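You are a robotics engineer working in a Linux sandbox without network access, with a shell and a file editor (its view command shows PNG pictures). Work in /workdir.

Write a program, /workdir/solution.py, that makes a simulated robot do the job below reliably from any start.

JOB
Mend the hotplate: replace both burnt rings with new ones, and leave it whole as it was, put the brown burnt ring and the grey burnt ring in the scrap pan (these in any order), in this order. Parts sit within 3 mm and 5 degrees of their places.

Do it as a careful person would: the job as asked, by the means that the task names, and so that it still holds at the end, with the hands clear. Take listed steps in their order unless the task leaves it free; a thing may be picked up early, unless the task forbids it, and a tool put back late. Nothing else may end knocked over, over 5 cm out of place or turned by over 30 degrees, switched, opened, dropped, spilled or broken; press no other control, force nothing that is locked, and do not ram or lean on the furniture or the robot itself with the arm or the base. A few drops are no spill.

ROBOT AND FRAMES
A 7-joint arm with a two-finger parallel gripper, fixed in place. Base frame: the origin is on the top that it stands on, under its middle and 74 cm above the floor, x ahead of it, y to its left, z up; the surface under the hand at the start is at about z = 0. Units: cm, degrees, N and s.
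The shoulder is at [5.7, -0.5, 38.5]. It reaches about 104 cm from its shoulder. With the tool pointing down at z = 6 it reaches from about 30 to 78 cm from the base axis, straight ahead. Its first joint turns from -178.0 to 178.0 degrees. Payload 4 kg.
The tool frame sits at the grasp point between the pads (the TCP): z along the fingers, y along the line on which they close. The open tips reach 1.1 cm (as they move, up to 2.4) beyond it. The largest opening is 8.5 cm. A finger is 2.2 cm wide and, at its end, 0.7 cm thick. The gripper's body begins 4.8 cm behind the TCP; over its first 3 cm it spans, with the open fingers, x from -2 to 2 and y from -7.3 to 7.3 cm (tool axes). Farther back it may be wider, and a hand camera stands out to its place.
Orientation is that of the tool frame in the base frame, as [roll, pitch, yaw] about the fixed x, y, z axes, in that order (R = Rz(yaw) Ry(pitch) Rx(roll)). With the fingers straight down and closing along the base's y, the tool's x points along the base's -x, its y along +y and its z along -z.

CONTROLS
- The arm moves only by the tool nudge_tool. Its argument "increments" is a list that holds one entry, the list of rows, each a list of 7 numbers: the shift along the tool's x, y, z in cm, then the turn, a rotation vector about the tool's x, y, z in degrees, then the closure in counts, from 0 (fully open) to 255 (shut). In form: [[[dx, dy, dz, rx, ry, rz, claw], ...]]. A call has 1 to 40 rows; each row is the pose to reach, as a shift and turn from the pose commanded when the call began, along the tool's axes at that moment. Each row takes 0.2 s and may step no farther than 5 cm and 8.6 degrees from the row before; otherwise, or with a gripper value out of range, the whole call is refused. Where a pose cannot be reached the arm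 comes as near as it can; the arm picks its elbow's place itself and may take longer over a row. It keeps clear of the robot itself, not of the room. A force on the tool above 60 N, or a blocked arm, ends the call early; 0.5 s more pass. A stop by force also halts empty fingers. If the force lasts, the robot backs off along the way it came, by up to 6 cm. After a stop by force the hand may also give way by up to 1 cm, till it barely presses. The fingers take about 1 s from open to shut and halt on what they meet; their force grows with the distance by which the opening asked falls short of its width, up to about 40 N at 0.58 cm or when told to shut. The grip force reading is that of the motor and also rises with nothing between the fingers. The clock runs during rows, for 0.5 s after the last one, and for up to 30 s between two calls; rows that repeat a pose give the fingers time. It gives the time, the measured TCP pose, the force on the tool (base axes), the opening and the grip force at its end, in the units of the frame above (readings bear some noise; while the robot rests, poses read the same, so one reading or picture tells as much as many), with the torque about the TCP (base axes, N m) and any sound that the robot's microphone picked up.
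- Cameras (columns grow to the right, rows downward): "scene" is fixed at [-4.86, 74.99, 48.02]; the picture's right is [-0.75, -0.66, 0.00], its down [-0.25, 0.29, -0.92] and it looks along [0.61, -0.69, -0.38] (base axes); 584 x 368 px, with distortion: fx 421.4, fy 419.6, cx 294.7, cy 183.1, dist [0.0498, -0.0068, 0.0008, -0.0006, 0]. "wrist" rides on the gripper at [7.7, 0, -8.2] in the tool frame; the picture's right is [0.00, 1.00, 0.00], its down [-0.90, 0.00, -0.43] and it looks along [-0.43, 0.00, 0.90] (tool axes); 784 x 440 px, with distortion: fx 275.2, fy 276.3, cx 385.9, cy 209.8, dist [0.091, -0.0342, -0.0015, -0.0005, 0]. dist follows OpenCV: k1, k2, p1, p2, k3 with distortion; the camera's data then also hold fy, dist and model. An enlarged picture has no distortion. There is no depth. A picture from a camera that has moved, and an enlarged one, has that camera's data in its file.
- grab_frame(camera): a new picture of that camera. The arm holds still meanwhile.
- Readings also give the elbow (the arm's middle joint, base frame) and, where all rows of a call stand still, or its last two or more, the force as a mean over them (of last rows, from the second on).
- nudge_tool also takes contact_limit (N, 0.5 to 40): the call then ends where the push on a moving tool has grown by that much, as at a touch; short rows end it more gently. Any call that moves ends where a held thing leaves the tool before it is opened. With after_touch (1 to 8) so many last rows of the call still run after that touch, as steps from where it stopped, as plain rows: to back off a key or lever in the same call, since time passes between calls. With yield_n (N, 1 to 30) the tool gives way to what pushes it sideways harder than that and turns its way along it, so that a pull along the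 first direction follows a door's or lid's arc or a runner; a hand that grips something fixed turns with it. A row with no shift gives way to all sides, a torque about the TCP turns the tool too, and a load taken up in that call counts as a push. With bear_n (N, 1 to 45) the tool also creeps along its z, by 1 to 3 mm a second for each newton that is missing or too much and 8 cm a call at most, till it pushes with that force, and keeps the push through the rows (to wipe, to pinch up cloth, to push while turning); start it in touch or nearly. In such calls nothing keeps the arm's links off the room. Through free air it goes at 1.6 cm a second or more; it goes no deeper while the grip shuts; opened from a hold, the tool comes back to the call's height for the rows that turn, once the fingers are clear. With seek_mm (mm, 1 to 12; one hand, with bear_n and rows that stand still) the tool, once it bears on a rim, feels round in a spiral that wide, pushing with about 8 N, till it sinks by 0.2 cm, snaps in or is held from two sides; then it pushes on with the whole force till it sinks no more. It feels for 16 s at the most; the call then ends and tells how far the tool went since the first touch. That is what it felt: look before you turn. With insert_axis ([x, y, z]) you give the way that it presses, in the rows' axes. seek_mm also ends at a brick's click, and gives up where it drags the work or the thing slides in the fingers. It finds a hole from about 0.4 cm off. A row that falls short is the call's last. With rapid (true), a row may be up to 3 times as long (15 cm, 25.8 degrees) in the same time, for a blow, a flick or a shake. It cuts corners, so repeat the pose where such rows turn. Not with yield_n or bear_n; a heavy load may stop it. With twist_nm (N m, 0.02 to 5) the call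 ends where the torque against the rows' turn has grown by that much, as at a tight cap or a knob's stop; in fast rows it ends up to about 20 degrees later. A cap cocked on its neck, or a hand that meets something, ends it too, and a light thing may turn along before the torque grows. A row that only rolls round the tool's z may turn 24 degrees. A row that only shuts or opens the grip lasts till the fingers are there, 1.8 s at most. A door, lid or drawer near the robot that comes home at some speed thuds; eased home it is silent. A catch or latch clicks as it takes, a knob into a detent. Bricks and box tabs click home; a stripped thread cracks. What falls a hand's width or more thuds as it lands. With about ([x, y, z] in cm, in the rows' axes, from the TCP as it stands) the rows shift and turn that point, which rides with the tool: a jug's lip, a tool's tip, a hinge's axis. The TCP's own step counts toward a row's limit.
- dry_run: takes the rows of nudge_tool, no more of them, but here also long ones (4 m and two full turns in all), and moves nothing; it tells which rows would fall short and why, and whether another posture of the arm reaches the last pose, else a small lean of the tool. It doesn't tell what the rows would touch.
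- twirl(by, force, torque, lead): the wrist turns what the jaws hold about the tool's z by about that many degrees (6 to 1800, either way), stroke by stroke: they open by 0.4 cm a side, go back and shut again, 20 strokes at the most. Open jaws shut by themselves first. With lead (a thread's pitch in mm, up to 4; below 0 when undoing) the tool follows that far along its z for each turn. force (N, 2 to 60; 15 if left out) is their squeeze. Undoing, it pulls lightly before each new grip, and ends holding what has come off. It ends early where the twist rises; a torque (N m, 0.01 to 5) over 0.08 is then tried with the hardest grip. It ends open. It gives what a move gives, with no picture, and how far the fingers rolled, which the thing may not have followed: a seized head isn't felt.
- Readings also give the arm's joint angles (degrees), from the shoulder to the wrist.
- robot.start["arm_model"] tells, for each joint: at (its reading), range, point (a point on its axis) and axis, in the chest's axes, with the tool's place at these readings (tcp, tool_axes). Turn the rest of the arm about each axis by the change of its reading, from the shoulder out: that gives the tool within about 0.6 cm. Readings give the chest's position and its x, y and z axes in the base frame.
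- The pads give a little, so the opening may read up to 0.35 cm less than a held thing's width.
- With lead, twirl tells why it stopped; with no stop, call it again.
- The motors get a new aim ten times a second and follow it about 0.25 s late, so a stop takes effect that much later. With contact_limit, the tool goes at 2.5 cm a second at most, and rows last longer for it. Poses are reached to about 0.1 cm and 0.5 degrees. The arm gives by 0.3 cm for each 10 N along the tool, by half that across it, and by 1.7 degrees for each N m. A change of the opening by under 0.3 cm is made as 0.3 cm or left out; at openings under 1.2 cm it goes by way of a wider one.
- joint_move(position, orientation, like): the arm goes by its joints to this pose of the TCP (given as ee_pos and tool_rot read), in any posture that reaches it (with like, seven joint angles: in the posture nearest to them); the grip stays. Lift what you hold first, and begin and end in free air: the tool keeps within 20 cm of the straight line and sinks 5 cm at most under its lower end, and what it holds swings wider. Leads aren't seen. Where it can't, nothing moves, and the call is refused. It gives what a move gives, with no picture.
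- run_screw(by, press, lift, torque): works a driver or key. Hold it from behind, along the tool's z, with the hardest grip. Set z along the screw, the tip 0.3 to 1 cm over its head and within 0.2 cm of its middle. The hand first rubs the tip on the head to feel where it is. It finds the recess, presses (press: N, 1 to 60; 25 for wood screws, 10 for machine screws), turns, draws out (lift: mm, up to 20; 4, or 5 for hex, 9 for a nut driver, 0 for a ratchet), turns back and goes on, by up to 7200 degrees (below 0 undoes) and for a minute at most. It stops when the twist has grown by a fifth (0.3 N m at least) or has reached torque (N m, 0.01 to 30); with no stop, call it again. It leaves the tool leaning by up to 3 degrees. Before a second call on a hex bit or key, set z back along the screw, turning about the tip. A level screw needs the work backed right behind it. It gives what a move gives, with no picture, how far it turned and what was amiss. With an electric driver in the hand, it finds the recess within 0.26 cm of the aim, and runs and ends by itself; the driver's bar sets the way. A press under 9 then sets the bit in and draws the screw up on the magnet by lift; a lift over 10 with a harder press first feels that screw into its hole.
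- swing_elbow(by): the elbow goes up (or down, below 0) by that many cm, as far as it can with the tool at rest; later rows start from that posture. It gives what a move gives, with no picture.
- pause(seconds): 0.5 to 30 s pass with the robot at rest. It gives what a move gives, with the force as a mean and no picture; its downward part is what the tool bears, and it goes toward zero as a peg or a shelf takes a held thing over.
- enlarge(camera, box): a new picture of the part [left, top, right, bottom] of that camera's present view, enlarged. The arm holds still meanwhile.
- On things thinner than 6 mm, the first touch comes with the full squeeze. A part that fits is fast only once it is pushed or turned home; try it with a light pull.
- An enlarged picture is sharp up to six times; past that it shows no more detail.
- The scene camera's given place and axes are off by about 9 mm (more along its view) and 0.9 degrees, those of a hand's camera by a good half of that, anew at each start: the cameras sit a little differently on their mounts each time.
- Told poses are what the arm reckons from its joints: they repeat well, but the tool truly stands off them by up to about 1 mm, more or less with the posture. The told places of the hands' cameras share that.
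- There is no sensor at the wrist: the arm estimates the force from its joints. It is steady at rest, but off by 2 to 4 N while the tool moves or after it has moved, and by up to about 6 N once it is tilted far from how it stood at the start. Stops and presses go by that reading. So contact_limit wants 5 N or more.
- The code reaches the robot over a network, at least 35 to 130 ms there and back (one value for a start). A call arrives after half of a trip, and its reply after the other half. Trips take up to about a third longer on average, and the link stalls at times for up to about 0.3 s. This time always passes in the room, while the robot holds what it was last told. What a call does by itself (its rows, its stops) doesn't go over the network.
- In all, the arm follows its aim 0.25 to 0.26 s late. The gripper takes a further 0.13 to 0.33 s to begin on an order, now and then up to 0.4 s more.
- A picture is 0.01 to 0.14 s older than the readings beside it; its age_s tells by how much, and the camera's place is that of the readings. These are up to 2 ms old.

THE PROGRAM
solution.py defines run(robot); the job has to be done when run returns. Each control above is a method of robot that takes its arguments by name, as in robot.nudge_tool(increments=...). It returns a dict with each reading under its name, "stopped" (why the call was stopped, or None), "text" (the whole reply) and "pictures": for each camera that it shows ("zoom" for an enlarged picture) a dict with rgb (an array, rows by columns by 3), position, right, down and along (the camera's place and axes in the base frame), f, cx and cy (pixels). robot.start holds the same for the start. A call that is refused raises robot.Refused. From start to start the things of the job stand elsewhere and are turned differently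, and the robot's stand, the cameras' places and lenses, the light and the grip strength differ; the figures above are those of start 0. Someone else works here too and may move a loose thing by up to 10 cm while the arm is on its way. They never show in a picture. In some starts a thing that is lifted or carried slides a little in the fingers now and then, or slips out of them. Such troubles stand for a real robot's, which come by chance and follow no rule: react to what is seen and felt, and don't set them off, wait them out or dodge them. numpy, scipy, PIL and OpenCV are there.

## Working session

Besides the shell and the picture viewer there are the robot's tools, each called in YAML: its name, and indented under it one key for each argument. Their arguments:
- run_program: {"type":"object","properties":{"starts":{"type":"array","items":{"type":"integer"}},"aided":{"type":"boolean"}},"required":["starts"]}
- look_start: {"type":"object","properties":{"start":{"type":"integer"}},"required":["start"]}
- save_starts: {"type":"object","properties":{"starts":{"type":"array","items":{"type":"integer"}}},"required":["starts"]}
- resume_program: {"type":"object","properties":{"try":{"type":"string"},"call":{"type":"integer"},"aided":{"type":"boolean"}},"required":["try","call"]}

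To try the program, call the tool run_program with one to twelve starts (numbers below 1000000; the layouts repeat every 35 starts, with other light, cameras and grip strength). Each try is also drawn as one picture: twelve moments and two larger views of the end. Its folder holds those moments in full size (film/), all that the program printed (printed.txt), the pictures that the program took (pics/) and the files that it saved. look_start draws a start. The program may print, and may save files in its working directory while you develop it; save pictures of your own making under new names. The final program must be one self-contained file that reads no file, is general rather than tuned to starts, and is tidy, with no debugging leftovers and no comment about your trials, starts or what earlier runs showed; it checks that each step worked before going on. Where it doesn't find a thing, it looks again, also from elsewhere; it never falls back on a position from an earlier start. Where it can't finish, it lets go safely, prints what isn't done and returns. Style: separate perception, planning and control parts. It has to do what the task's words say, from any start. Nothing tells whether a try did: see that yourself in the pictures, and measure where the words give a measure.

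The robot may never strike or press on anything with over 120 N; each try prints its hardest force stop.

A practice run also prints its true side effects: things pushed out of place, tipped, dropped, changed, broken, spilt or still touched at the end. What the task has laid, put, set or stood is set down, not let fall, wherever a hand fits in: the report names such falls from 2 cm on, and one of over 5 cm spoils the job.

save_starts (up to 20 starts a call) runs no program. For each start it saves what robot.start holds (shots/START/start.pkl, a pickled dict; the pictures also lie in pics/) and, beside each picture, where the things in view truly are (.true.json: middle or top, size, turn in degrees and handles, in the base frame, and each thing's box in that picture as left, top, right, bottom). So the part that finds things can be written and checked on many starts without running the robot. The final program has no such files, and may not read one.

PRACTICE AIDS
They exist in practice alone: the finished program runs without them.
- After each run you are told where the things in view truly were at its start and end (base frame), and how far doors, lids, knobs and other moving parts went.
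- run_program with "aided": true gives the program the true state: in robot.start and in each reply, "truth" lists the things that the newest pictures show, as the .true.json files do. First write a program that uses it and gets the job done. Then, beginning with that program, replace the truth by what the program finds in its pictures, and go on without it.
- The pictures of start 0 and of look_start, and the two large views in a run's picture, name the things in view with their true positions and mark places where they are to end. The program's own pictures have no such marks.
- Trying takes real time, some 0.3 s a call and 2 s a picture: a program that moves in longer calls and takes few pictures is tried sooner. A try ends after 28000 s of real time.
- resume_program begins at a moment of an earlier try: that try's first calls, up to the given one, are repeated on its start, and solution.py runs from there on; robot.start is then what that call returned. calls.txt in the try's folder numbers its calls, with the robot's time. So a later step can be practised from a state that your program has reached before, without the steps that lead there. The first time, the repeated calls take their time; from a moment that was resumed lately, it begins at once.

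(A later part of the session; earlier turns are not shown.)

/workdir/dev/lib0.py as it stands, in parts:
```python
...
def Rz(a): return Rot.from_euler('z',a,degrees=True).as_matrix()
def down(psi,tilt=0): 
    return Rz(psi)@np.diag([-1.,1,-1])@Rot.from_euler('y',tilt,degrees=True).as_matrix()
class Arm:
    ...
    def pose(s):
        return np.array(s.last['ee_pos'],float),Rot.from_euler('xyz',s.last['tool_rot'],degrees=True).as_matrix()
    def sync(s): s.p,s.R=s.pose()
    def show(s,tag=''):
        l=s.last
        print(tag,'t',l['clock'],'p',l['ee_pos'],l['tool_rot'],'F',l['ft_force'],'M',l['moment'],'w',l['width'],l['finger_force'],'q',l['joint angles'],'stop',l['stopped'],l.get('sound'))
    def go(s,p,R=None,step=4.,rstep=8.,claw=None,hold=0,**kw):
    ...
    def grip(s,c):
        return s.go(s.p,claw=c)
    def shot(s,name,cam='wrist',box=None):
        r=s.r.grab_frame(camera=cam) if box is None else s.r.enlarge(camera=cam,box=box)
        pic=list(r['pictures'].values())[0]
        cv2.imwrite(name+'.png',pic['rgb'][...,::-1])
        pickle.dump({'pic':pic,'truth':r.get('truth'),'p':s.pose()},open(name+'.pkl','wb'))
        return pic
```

```bash
cd /workdir; head -16 runs/005_start0/printed.txt | cut -c1-260; cat > dev/mont.py <<'E'
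import sys
from PIL import Image, ImageDraw
out,cols,w=sys.argv[1],int(sys.argv[2]),int(sys.argv[3]); fs=sys.argv[4:]
ims=[Image.open(f).convert('RGB') for f in fs]
ims=[i.resize((w,int(i.height*w/i.width)),Image.LANCZOS) for i in ims]
h=max(i.height for i in ims)
M=Image.new('RGB',(w*cols,h*((len(ims)+cols-1)//cols)))
for k,(i,f) in enumerate(zip(ims,fs)):
    ImageDraw.Draw(i).text((3,3),'/'.join(f.split('/')[-2:]),fill=(0,255,0))
    M.paste(i,(w*(k%cols),h*(k//cols)))
M.save(out)
E
cd runs/005_start0; python3 ../../dev/mont.py ../../pics/m1.png 2 700 a0.png a2.png a3.png a3s.png a4s.png b0z.png;  python3 ../../dev/mont.py ../../pics/m2.png 2 700 b2.png b2s.png c0z.png c2.png c2s.png d0z.png d1z.png d2z.png
```

```text
 t 1.9 p [39.93, 6.97, 26.0] [-179.9, -0.1, 134.8] F [-1.7, -0.4, 1.3] M [0.1, -0.28, 0.32] w 5.52 0.0 q [-28.1, 25.9, -52.9, 116.0, 26.5, 51.0, 95.4] stop None None
 t 3.1 p [39.97, 7.04, 16.96] [-179.9, -0.3, 134.9] F [0.4, 1.0, 1.6] M [0.16, -0.04, 0.15] w 5.52 0.1 q [-18.1, 35.5, -41.0, 122.3, 39.5, 36.4, 84.0] stop None None
 t 4.5 p [39.9, 6.97, 15.11] [-179.9, -0.2, 134.9] F [-2.2, 1.0, 1.5] M [-0.11, -0.41, 0.11] w 5.52 0.0 q [-15.8, 37.4, -37.9, 123.4, 42.6, 33.2, 81.4] stop None None
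grip t 6.1 p [39.96, 7.0, 15.13] [-179.9, -0.2, 135.0] F [-1.2, 0.8, 1.5] M [-0.1, -0.33, 0.28] w 3.16 39.5 q [-15.8, 37.4, -37.9, 123.3, 42.6, 33.2, 81.4] stop None None
lift t 8.2 p [39.97, 7.02, 23.08] [-179.9, -0.2, 134.9] F [-2.4, 0.4, -5.5] M [0.15, -0.27, -0.01] w 3.16 39.8 q [-24.9, 28.9, -49.5, 118.4, 30.4, 46.3, 92.1] stop None None
    pan grate [60.0, 7.0, 11.3] 180.0 0
    pan grate [40.0, 7.0, 19.2] 180.0 0
 t 10.8 p [60.0, 7.01, 22.99] [179.9, -0.1, 90.1] F [-2.2, 0.5, -5.0] M [-0.05, -0.4, 0.19] w 3.16 39.7 q [-10.0, 45.2, -31.7, 79.6, 24.8, 62.1, 64.4] stop None None
    pan grate [60.0, 7.0, 11.3] 180.0 0
    pan grate [60.0, 7.0, 19.1] 135.0 0
 t 11.8 p [60.0, 7.03, 16.97] [179.9, -0.1, 90.1] F [-1.0, -0.2, -4.4] M [0.11, -0.03, 0.24] w 3.16 39.5 q [-8.9, 49.7, -29.3, 82.9, 27.2, 54.4, 62.4] stop None None
 t 13.3 p [60.02, 7.05, 16.36] [-180.0, -0.1, 90.2] F [-2.0, 2.0, -2.3] M [-0.14, -0.23, 0.2] w 3.16 39.4 q [-8.8, 50.3, -29.1, 83.1, 27.5, 53.7, 62.3] stop stopped in row 5: the force on the tool changed by as much as was asked; the commanded pose now lies on
 t 14.4 p [60.03, 7.05, 16.37] [179.9, -0.1, 90.2] F [-2.1, 2.7, 0.1] M [-0.2, -0.21, 0.23] w 5.52 0.1 q [-8.8, 50.3, -29.1, 83.1, 27.5, 53.7, 62.3] stop None None
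    pan grate [60.0, 7.0, 11.3] 180.0 0
    pan grate [60.0, 7.0, 12.2] 135.0 0
 t 17.6 p [39.88, 7.02, 21.97] [179.9, -0.1, 90.2] F [-1.4, -0.4, 0.1] M [0.13, -0.13, 0.14] w 8.52 0.0 q [-14.6, 25.5, -34.3, 120.0, 21.8, 40.5, 56.2] stop None None
```

View /workdir/pics/m1.png

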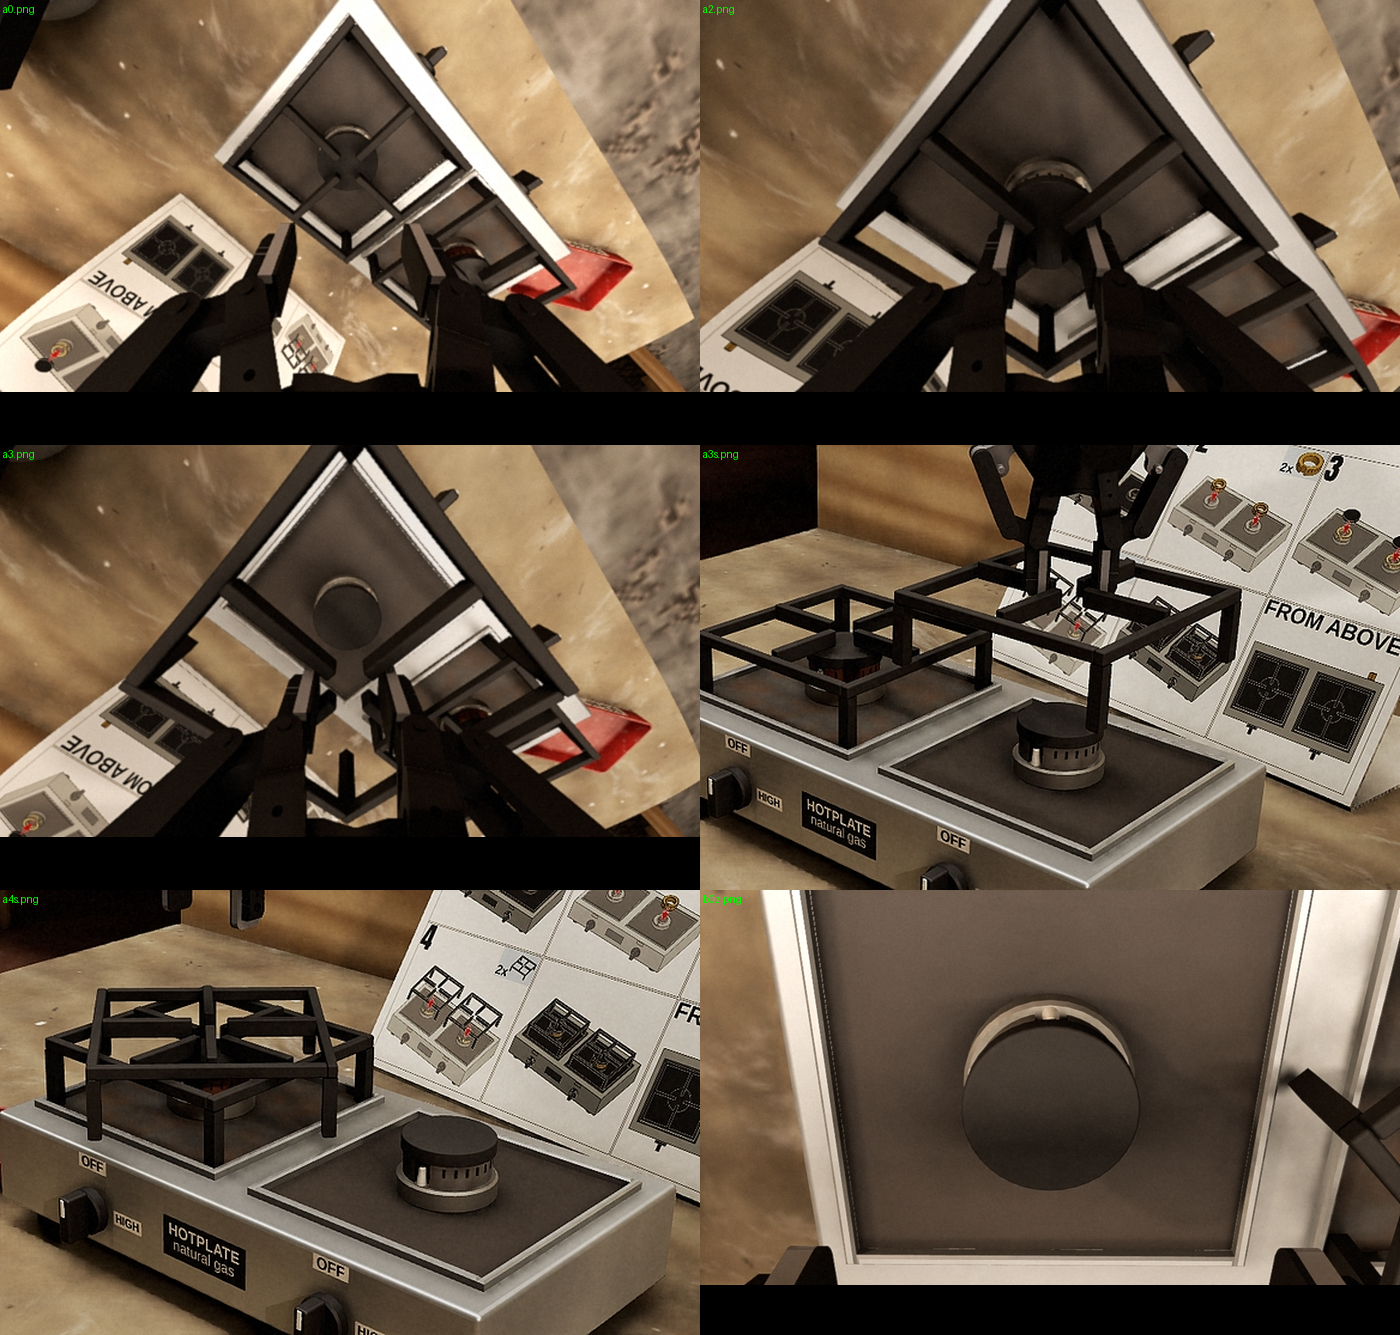

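View /workdir/pics/m2.png

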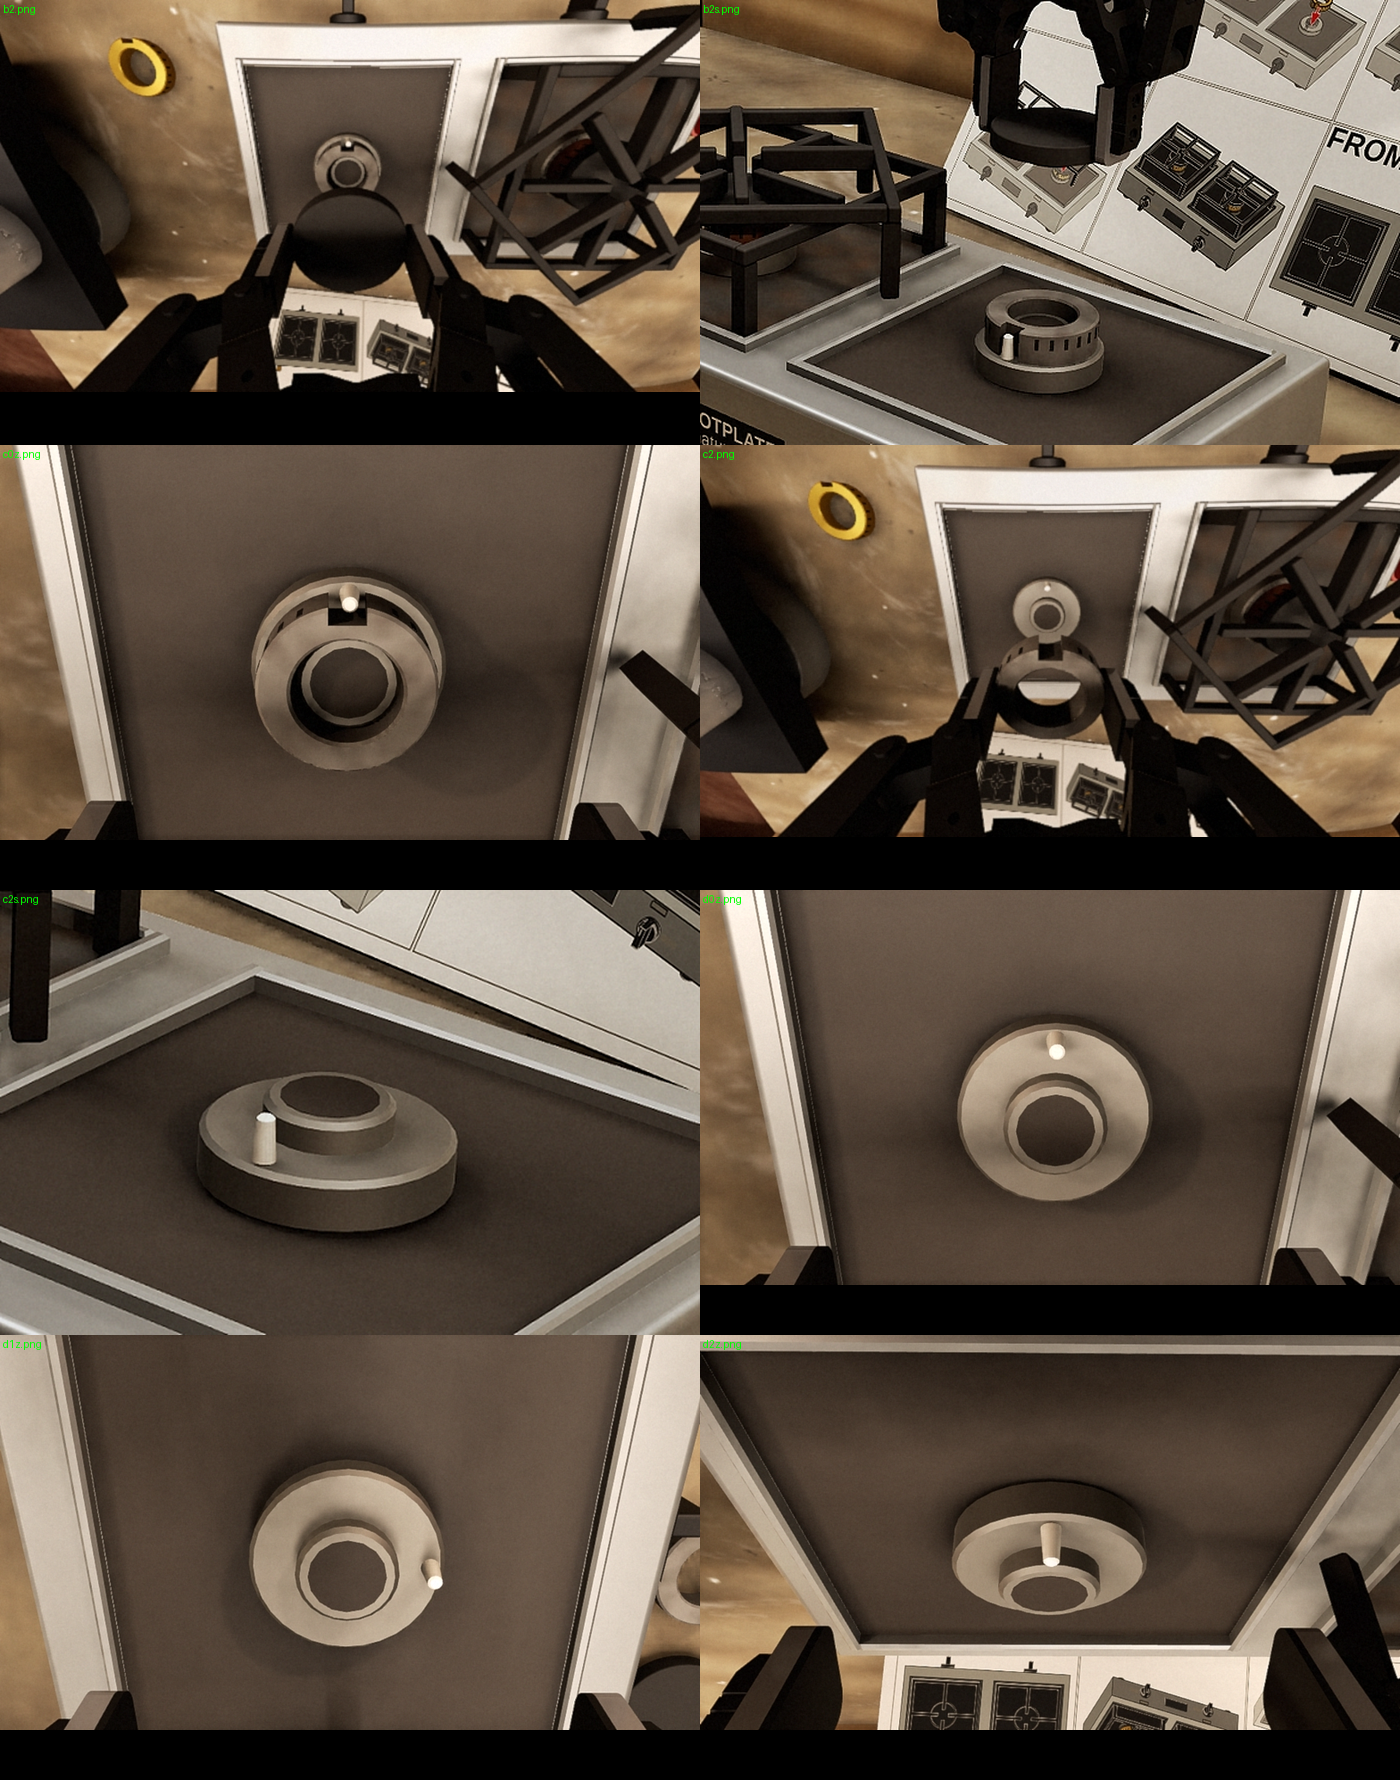

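```bash
cd /workdir; cat dev/lib0.py > solution.py; cat >> solution.py <<'E'
def cl(w): return int(round(255*(1-w/8.5)))
def proj(pic,P):
    d=np.array(P)-pic['position']; z=d@pic['along']
    return pic['cx']+pic['f']*d@pic['right']/z, pic['cy']+pic['f']*d@pic['down']/z
def run(robot):
    a=Arm(robot)
    sc=robot.start['pictures']['scene']
    def z(n):
        u,v=proj(sc,a.p+[0,0,13]); a.shot(n,'scene',[int(u-190),max(0,int(v-120)),int(u+190),int(v+120)])
    P=np.array([30,33,18.])
    d=P-sc['position']; az=np.degrees(np.arctan2(d[1],d[0]))
    a.go([40,25,34]);a.go(P,down(az),hold=2); z('h0'); a.show()
    a.grip(cl(6.4)); z('h1')
    a.go(P,down(az+90),hold=2); z('h2'); a.show()
    a.go([35,25,40],down(45)); a.go([35,25,40],down(140),claw=0); a.show()
    a.shot('o0')
    a.go([35,0,50],down(0)); a.show(); a.shot('o1')
    a.go([40,15,50],down(-90)); a.show(); a.shot('o2')
    a.go([40,0,50],down(-180)); a.show(); a.shot('o3')
    a.go([50,0,50],down(-270)); a.show(); a.shot('o4')
    for c in range(0,256,32): a.grip(c); print(c,a.last['width'],a.last['finger_force'])
E
```

```text
(no output)
```

run_program:
  starts: [0]

```text
start 0: the program ran to its end; ended at 36 s after 26 calls; force stops 0; side effects: none; picture: runs/006_start0/film.png
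truly, at the start (base frame, cm): new flame ring middle [26.1, 27.1, 0.8], turned 51.0 degrees; burner cap middle [60.0, 7.0, 11.7], turned 180.0 degrees; pan grate middle [60.0, 7.0, 11.3], turned 180.0 degrees; new flame ring middle [18.7, 14.7, 0.8], turned -177.0 degrees; burner cap middle [40.0, 7.0, 11.7], turned 180.0 degrees; pan grate middle [40.0, 7.0, 11.3], turned 180.0 degrees; burnt ring middle [60.0, 7.0, 10.7], turned 180.0 degrees; burnt ring middle [40.0, 7.0, 10.7], turned 180.0 degrees; scrap top [82.2, 16.2, 0.4], turned -152.0 degrees; salvaged hotplate middle [50.0, 6.0, 5.6], turned 180.0 degrees; salvaged hotplate left knob middle [60.0, 19.1, 4.5], turned to -0.0 degrees (shut 0.0, open 90.0); salvaged hotplate right knob middle [40.0, 19.1, 4.5], turned to 0.0 degrees (shut 0.0, open 90.0); leaflet middle [48.2, -29.6, 13.3], turned 171.0 degrees
truly, at the end (base frame, cm): new flame ring middle [26.1, 27.1, 0.8], turned 51.0 degrees; burner cap middle [60.0, 7.0, 11.7], turned 180.0 degrees; pan grate middle [60.0, 7.0, 11.3], turned 180.0 degrees; new flame ring middle [18.7, 14.7, 0.8], turned -177.0 degrees; burner cap middle [40.0, 7.0, 11.7], turned 180.0 degrees; pan grate middle [40.0, 7.0, 11.3], turned 180.0 degrees; burnt ring middle [60.0, 7.0, 10.7], turned 180.0 degrees; burnt ring middle [40.0, 7.0, 10.7], turned 180.0 degrees; scrap top [82.2, 16.2, 0.4], turned -152.0 degrees
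truly, parts that move: salvaged hotplate left knob turns from 0 (shut) to 90 (open) degrees: -0 at the start, -0 to -0 on the way, -0 at the end; salvaged hotplate right knob turns from 0 (shut) to 90 (open) degrees: 0 at the start, 0 to 0 on the way, 0 at the end
 t 4.5 p [29.97, 32.95, 18.07] [179.9, 0.0, 129.9] F [-1.4, 0.3, -0.6] M [0.04, -0.31, -0.07] w 8.52 0.1 q [28.8, 37.5, -36.5, 111.1, 32.7, 42.0, 45.2] stop None None
 t 9.1 p [29.98, 32.99, 18.05] [179.9, 0.0, -140.2] F [-1.6, 0.5, -1.0] M [-0.09, -0.31, 0.16] w 6.44 0.1 q [16.4, 48.0, -59.5, 110.5, 52.2, 53.9, 117.6] stop None None
 t 13.2 p [34.94, 24.95, 39.94] [180.0, 0.1, -75.7] F [-1.9, 1.6, -0.4] M [-0.18, -0.19, -0.03] w 8.52 0.1 q [0.6, 66.4, -122.5, 94.1, 60.6, 117.4, 175.2] stop None None
 t 17.4 p [20.42, 4.66, 50.01] [179.8, -0.1, 144.5] F [-0.9, 0.4, -1.3] M [-0.11, -0.13, 0.28] w 8.52 0.0 q [-76.5, 35.7, -145.2, 105.2, 20.1, 104.3, 75.6] stop None None
 t 20.4 p [33.27, 13.97, 50.01] [180.0, 0.3, 54.3] F [-1.6, -1.5, 0.6] M [0.15, -0.44, 0.05] w 8.52 0.0 q [-94.4, -0.8, -117.2, 88.9, -0.6, 91.0, 31.5] stop None None
 t 23.5 p [24.47, 1.76, 49.98] [-180.0, -0.1, -35.7] F [-1.7, 2.1, -0.1] M [-0.16, -0.32, 0.12] w 8.52 0.1 q [-119.5, 22.4, -145.3, 102.6, 12.6, 96.0, -62.3] stop None None
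 t 26.5 p [32.63, -4.13, 49.96] [180.0, 0.0, -125.7] F [-2.9, 1.3, -0.3] M [-0.18, -0.36, 0.14] w 8.52 0.1 q [-141.0, 7.1, -135.3, 94.0, 5.0, 91.0, -120.2] stop None None
0 8.52 0.1
32 7.44 0.0
64 6.44 0.2
96 5.32 0.1
128 4.24 0.2
160 3.24 0.1
192 2.12 0.0
224 1.0 0.0
```

```bash
cd /workdir; cat > dev/geo.py <<'E'
import numpy as np, cv2, pickle, json
def proj(pic,P):
    d=np.atleast_2d(P)-pic['position']; z=d@pic['along']
    x=d@pic['right']/z; y=d@pic['down']/z
    if 'dist' in pic and pic['dist'] is not None:
        k1,k2,p1,p2,k3=pic['dist']; r2=x*x+y*y; k=1+k1*r2+k2*r2**2+k3*r2**3
        x,y=x*k+2*p1*x*y+p2*(r2+2*x*x), y*k+p1*(r2+2*y*y)+2*p2*x*y
    return np.c_[pic['cx']+pic['f']*x, pic['cy']+pic.get('fy',pic['f'])*y]
def ortho(pic,O,U,V,ur,vr,s,grid=1):
    us=np.arange(ur[0],ur[1],1/s); vs=np.arange(vr[0],vr[1],1/s)
    uu,vv=np.meshgrid(us,vs)
    P=np.array(O)+uu.reshape(-1,1)*np.array(U)+vv.reshape(-1,1)*np.array(V)
    q=proj(pic,P).astype(np.float32).reshape(*uu.shape,2)
    im=cv2.remap(np.ascontiguousarray(pic['rgb'][...,::-1]),q[...,0],q[...,1],cv2.INTER_CUBIC)
    if grid:
        ov=im.copy()
        for u in np.arange(np.ceil(ur[0]/grid)*grid,ur[1],grid):
            x=int(round((u-ur[0])*s)); cv2.line(ov,(x,0),(x,im.shape[0]),(0,255,0),1); cv2.putText(im,'%g'%u,(x+1,10),0,.35,(0,255,255))
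        for v in np.arange(np.ceil(vr[0]/grid)*grid,vr[1],grid):
            y=int(round((v-vr[0])*s)); cv2.line(ov,(0,y),(im.shape[1],y),(0,255,0),1); cv2.putText(im,'%g'%v,(1,y-1),0,.35,(0,255,255))
        im=cv2.addWeighted(im,.8,ov,.2,0)
    return im
E
cat > dev/t1.py <<'E'
from geo import *
ims=[]
for n,ax in(('h0',1),('h1',1),('h2',0)):
    d=pickle.load(open(f'../runs/006_start0/{n}.pkl','rb')); p,R=d['p']
    im=ortho(d['pic'],p,R[:,ax],R[:,2],(-14,14),(-26,4),20,2)
    ims.append((255*(im/255.)**.55).astype(np.uint8))
cv2.imwrite('../pics/m1.png',np.hstack(ims))
ims=[]
for s in (1,8,18,4,26,20):
    d=pickle.load(open(f'../shots/{s}/start.pkl','rb'))
    im=ortho(d['pictures']['scene'],[0,0,10.2],[1,0,0],[0,-1,0],(-25,25),(-30,20),11,5)
    ims.append((255*(im/255.)**.6).astype(np.uint8))
cv2.imwrite('../pics/m2.png',np.vstack([np.hstack(ims[:3]),np.hstack(ims[3:])]))
E
cd dev; python3 t1.py
```

```text
(no output)
```

View /workdir/pics/m1.png

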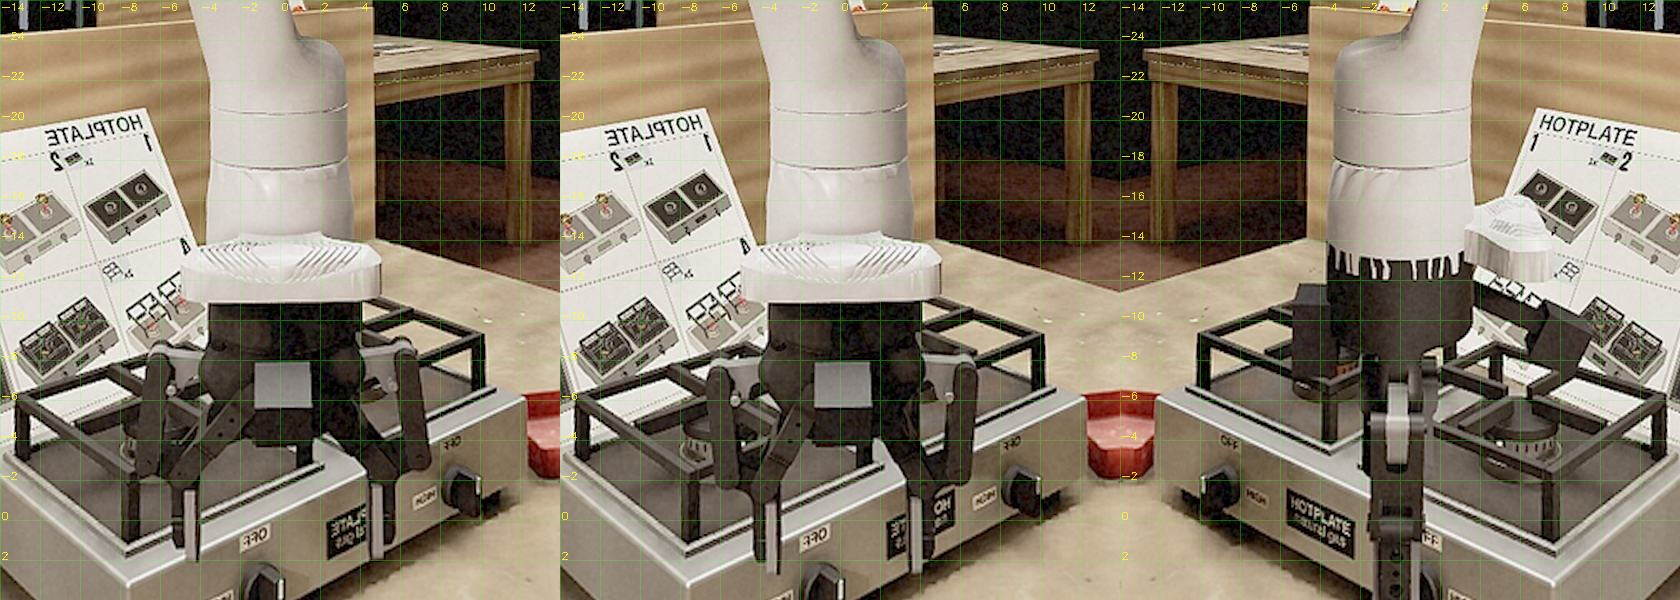

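View /workdir/pics/m2.png

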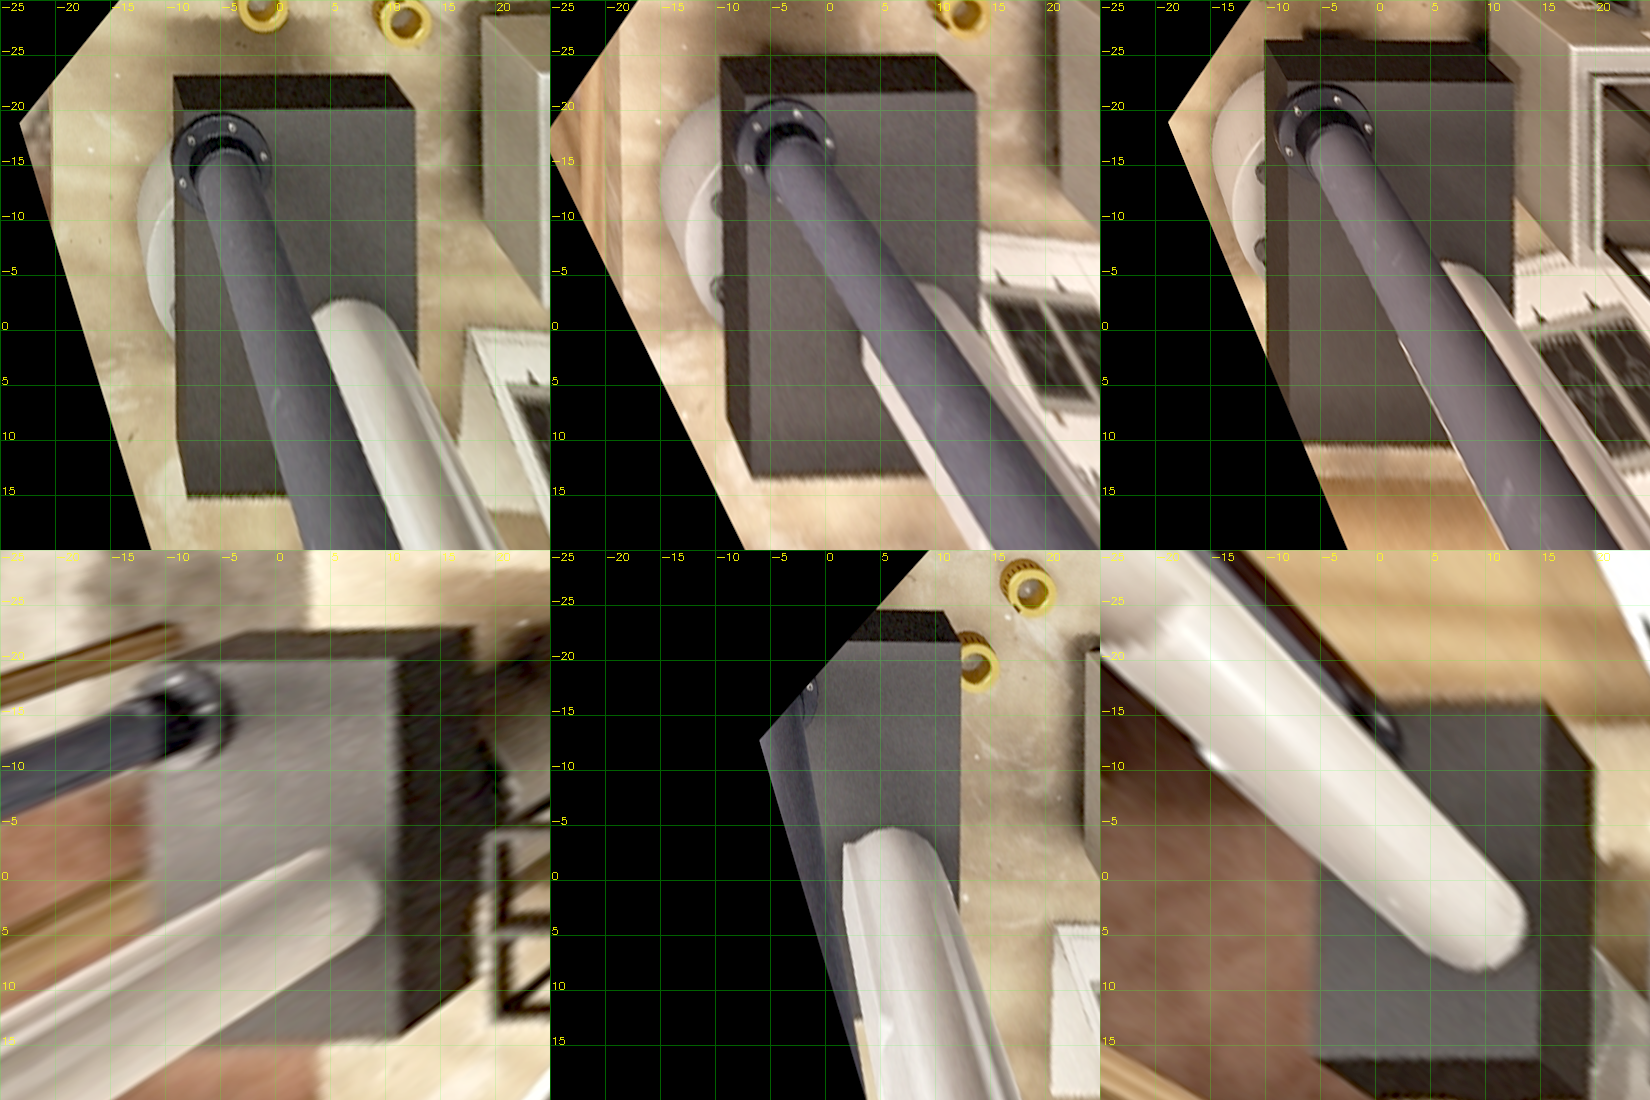

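```bash
cd /workdir/dev; cat > t2.py <<'E'
from geo import *
L=lambda r,n: pickle.load(open(f'../runs/{r}_start0/{n}.pkl','rb'))['pic']
G=lambda im:(255*(im/255.)**.6).astype(np.uint8)
a=G(ortho(L('004','g1z'),[60,7,14],[0,1,0],[1,0,0],(-10,10),(-10,10),40,1))
b=G(ortho(L('005','d0z'),[40,7,9],[1,0,0],[0,-1,0],(-10,10),(-10,10),40,1))
c=G(ortho(L('005','d0z'),[40,7,9.9],[1,0,0],[0,-1,0],(-4,4),(-4,4),66.6,.5))[:533,:533]
d=G(ortho(L('004','r1z'),[26.1,27.1,1.6],[np.sin(np.radians(-39))*-1,np.cos(np.radians(-39)),0],[np.cos(np.radians(-39)),np.sin(np.radians(-39)),0],(-4,4),(-4,4),66.6,.5))[:533,:533]
v=np.array([40,7])-np.array([-4.86,74.99]); v/=np.linalg.norm(v)
e=G(ortho(L('005','c2s'),[40,7,0],[v[1],-v[0],0],[0,0,-1],(-4,4),(-14,-6),66.6,.5))[:533,:533]
low=np.zeros((533,1600,3),np.uint8); low[:,:1599]=np.hstack([c,d,e])
cv2.imwrite('../pics/m1.png',np.vstack([np.hstack([a,b]),low]))
E
python3 t2.py
```

```text
(no output)
```

View /workdir/pics/m1.png

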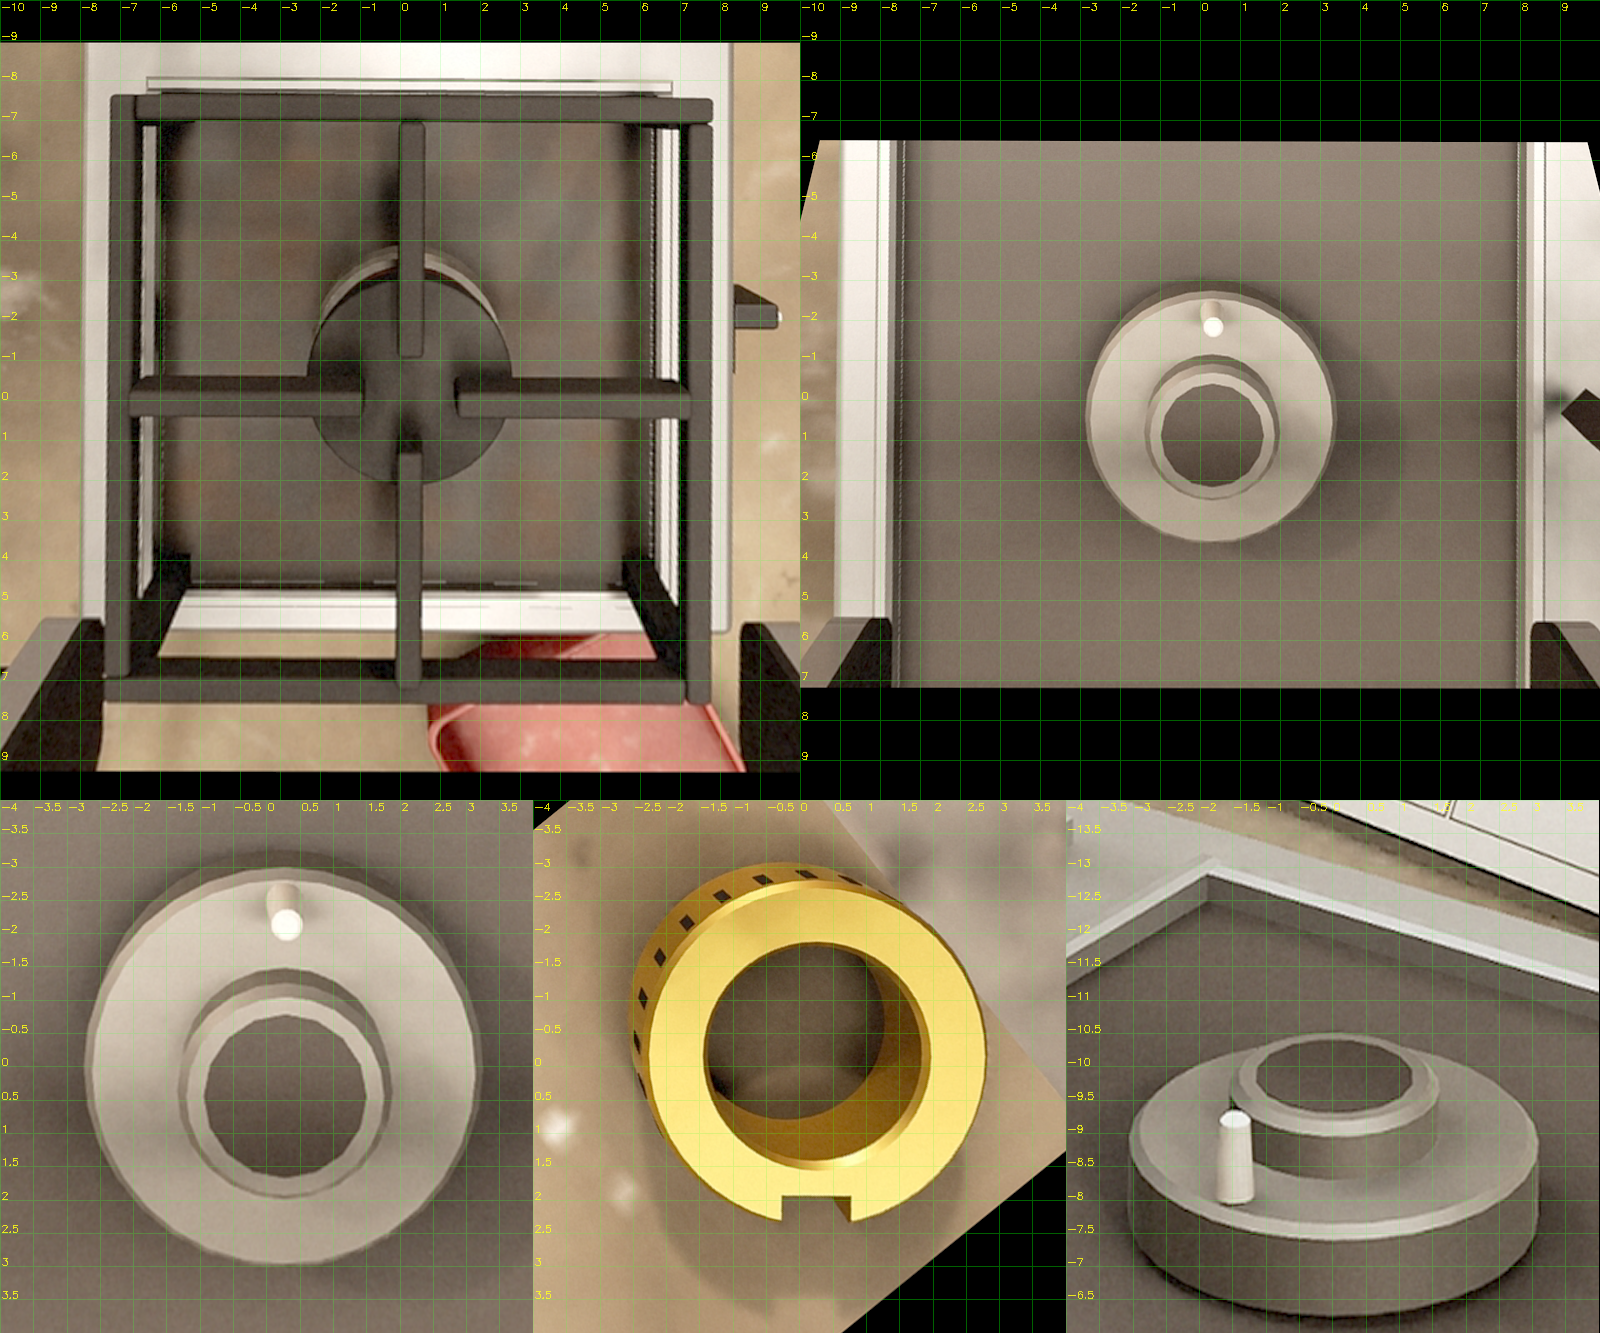

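```bash
cd /workdir; cat > dev/kin0.py <<'E'
class Kin:
    def __init__(s,start):
        m=start['arm_model']; C=np.array(start['chest axes']).T; c=np.array(start['chest position'])
        s.at=np.array(m['at']); s.lim=np.array(m['range'])
        s.pt=np.array(m['point'])@C.T+c; s.ax=np.array(m['axis'])@C.T
        s.ax/=np.linalg.norm(s.ax,axis=1)[:,None]
        s.p=C@m['tcp']+c; s.R=C@np.array(m['tool_axes']).T
    def fk(s,q):
        Rs=Rot.from_rotvec(s.ax*(q-s.at)[:,None],degrees=True).as_matrix()
        R=np.eye(3); t=np.zeros(3); P=[];A=[]
        for i in range(7):
            P.append(R@s.pt[i]+t); A.append(R@s.ax[i])
            t=t+R@(s.pt[i]-Rs[i]@s.pt[i]); R=R@Rs[i]
        return R@s.p+t,R@s.R,np.array(P),np.array(A)
    def ik(s,p,R,q3=0):
        w=p-31*R[:,2]
        q=np.array([np.degrees(np.arctan2(w[1],w[0]-6)),45,q3,90,0,45,0.])
        for it in range(60):
            a,B,P,A=s.fk(q)
            e=np.r_[p-a,20*Rot.from_matrix(R@B.T).as_rotvec()]
            if np.linalg.norm(e)<.02: break
            J=np.vstack([np.cross(A,a-P).T,20*A.T]); J[:,2]=0
            d=J.T@np.linalg.solve(J@J.T+1*np.eye(6),e)
            q+=np.degrees(d*min(1,.5/np.abs(d).max()))
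        return (q+180)%360-180,np.linalg.norm(e)
E
cat dev/lib0.py dev/kin0.py > solution.py; cat >> solution.py <<'E'
def cl(w): return int(round(255*(1-w/8.5)))
def run(robot):
    a=Arm(robot); k=Kin(robot.start)
    T={t['name']:t for t in robot.start['truth']}
    G=[np.array(t['centre']) for t in robot.start['truth'] if t['name']=='pan grate']
    c=(G[0]+G[1])/2; y=T['pan grate']['yaw']-180
    def jm(p,R,q3=0):
        p=np.array(p,float); q,e=k.ik(p,R,q3)
        try:
            a.last=robot.joint_move(position=p.tolist(),orientation=Rot.from_matrix(R).as_euler('xyz',degrees=True).tolist(),like=q.tolist())
        except robot.Refused as x: print('refused',x)
        a.sync(); print('want',p.round(2),q.round(1),round(e,2)); a.show(); print('   fk',k.fk(np.array(a.last['joint angles']))[0].round(2))
    a.go(a.p*[1,1,0]+[0,0,45])
    jm([40,0,50],down(0)); a.shot('o0')
    jm([42,0,50],down(-90)); a.shot('o1')
    i=0
    for psi,z,b in((-90,32,0),(-180,30,-10),(-135,24,10),(0,30,10),(-45,24,-10),(-90,22,10),(-200,22,10)):
        p=np.r_[c[:2]+Rz(y)[:2,0]*b,z]
        jm(p,down(psi+y)); a.shot('k%d'%i); a.shot('z%d'%i,box=[170,0,610,250]); i+=1
    for t in ([*c[:2],20],[c[0]+10,c[1],18],[c[0]-10,c[1],17]):
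        t=np.array(t); R=down(-90+y)
        for j in range(4):
            a.sync(); a.go(t,R); p,Q=a.pose(); print('fine',j,(p-t).round(2),Rot.from_matrix(Q@R.T).as_rotvec(degrees=True).round(2),a.last['clock'],a.last['joint angles'])
        a.last=robot.pause(seconds=.5);p,Q=a.pose(); print('pause',(p-t).round(2))
E
```

```text
(no output)
```

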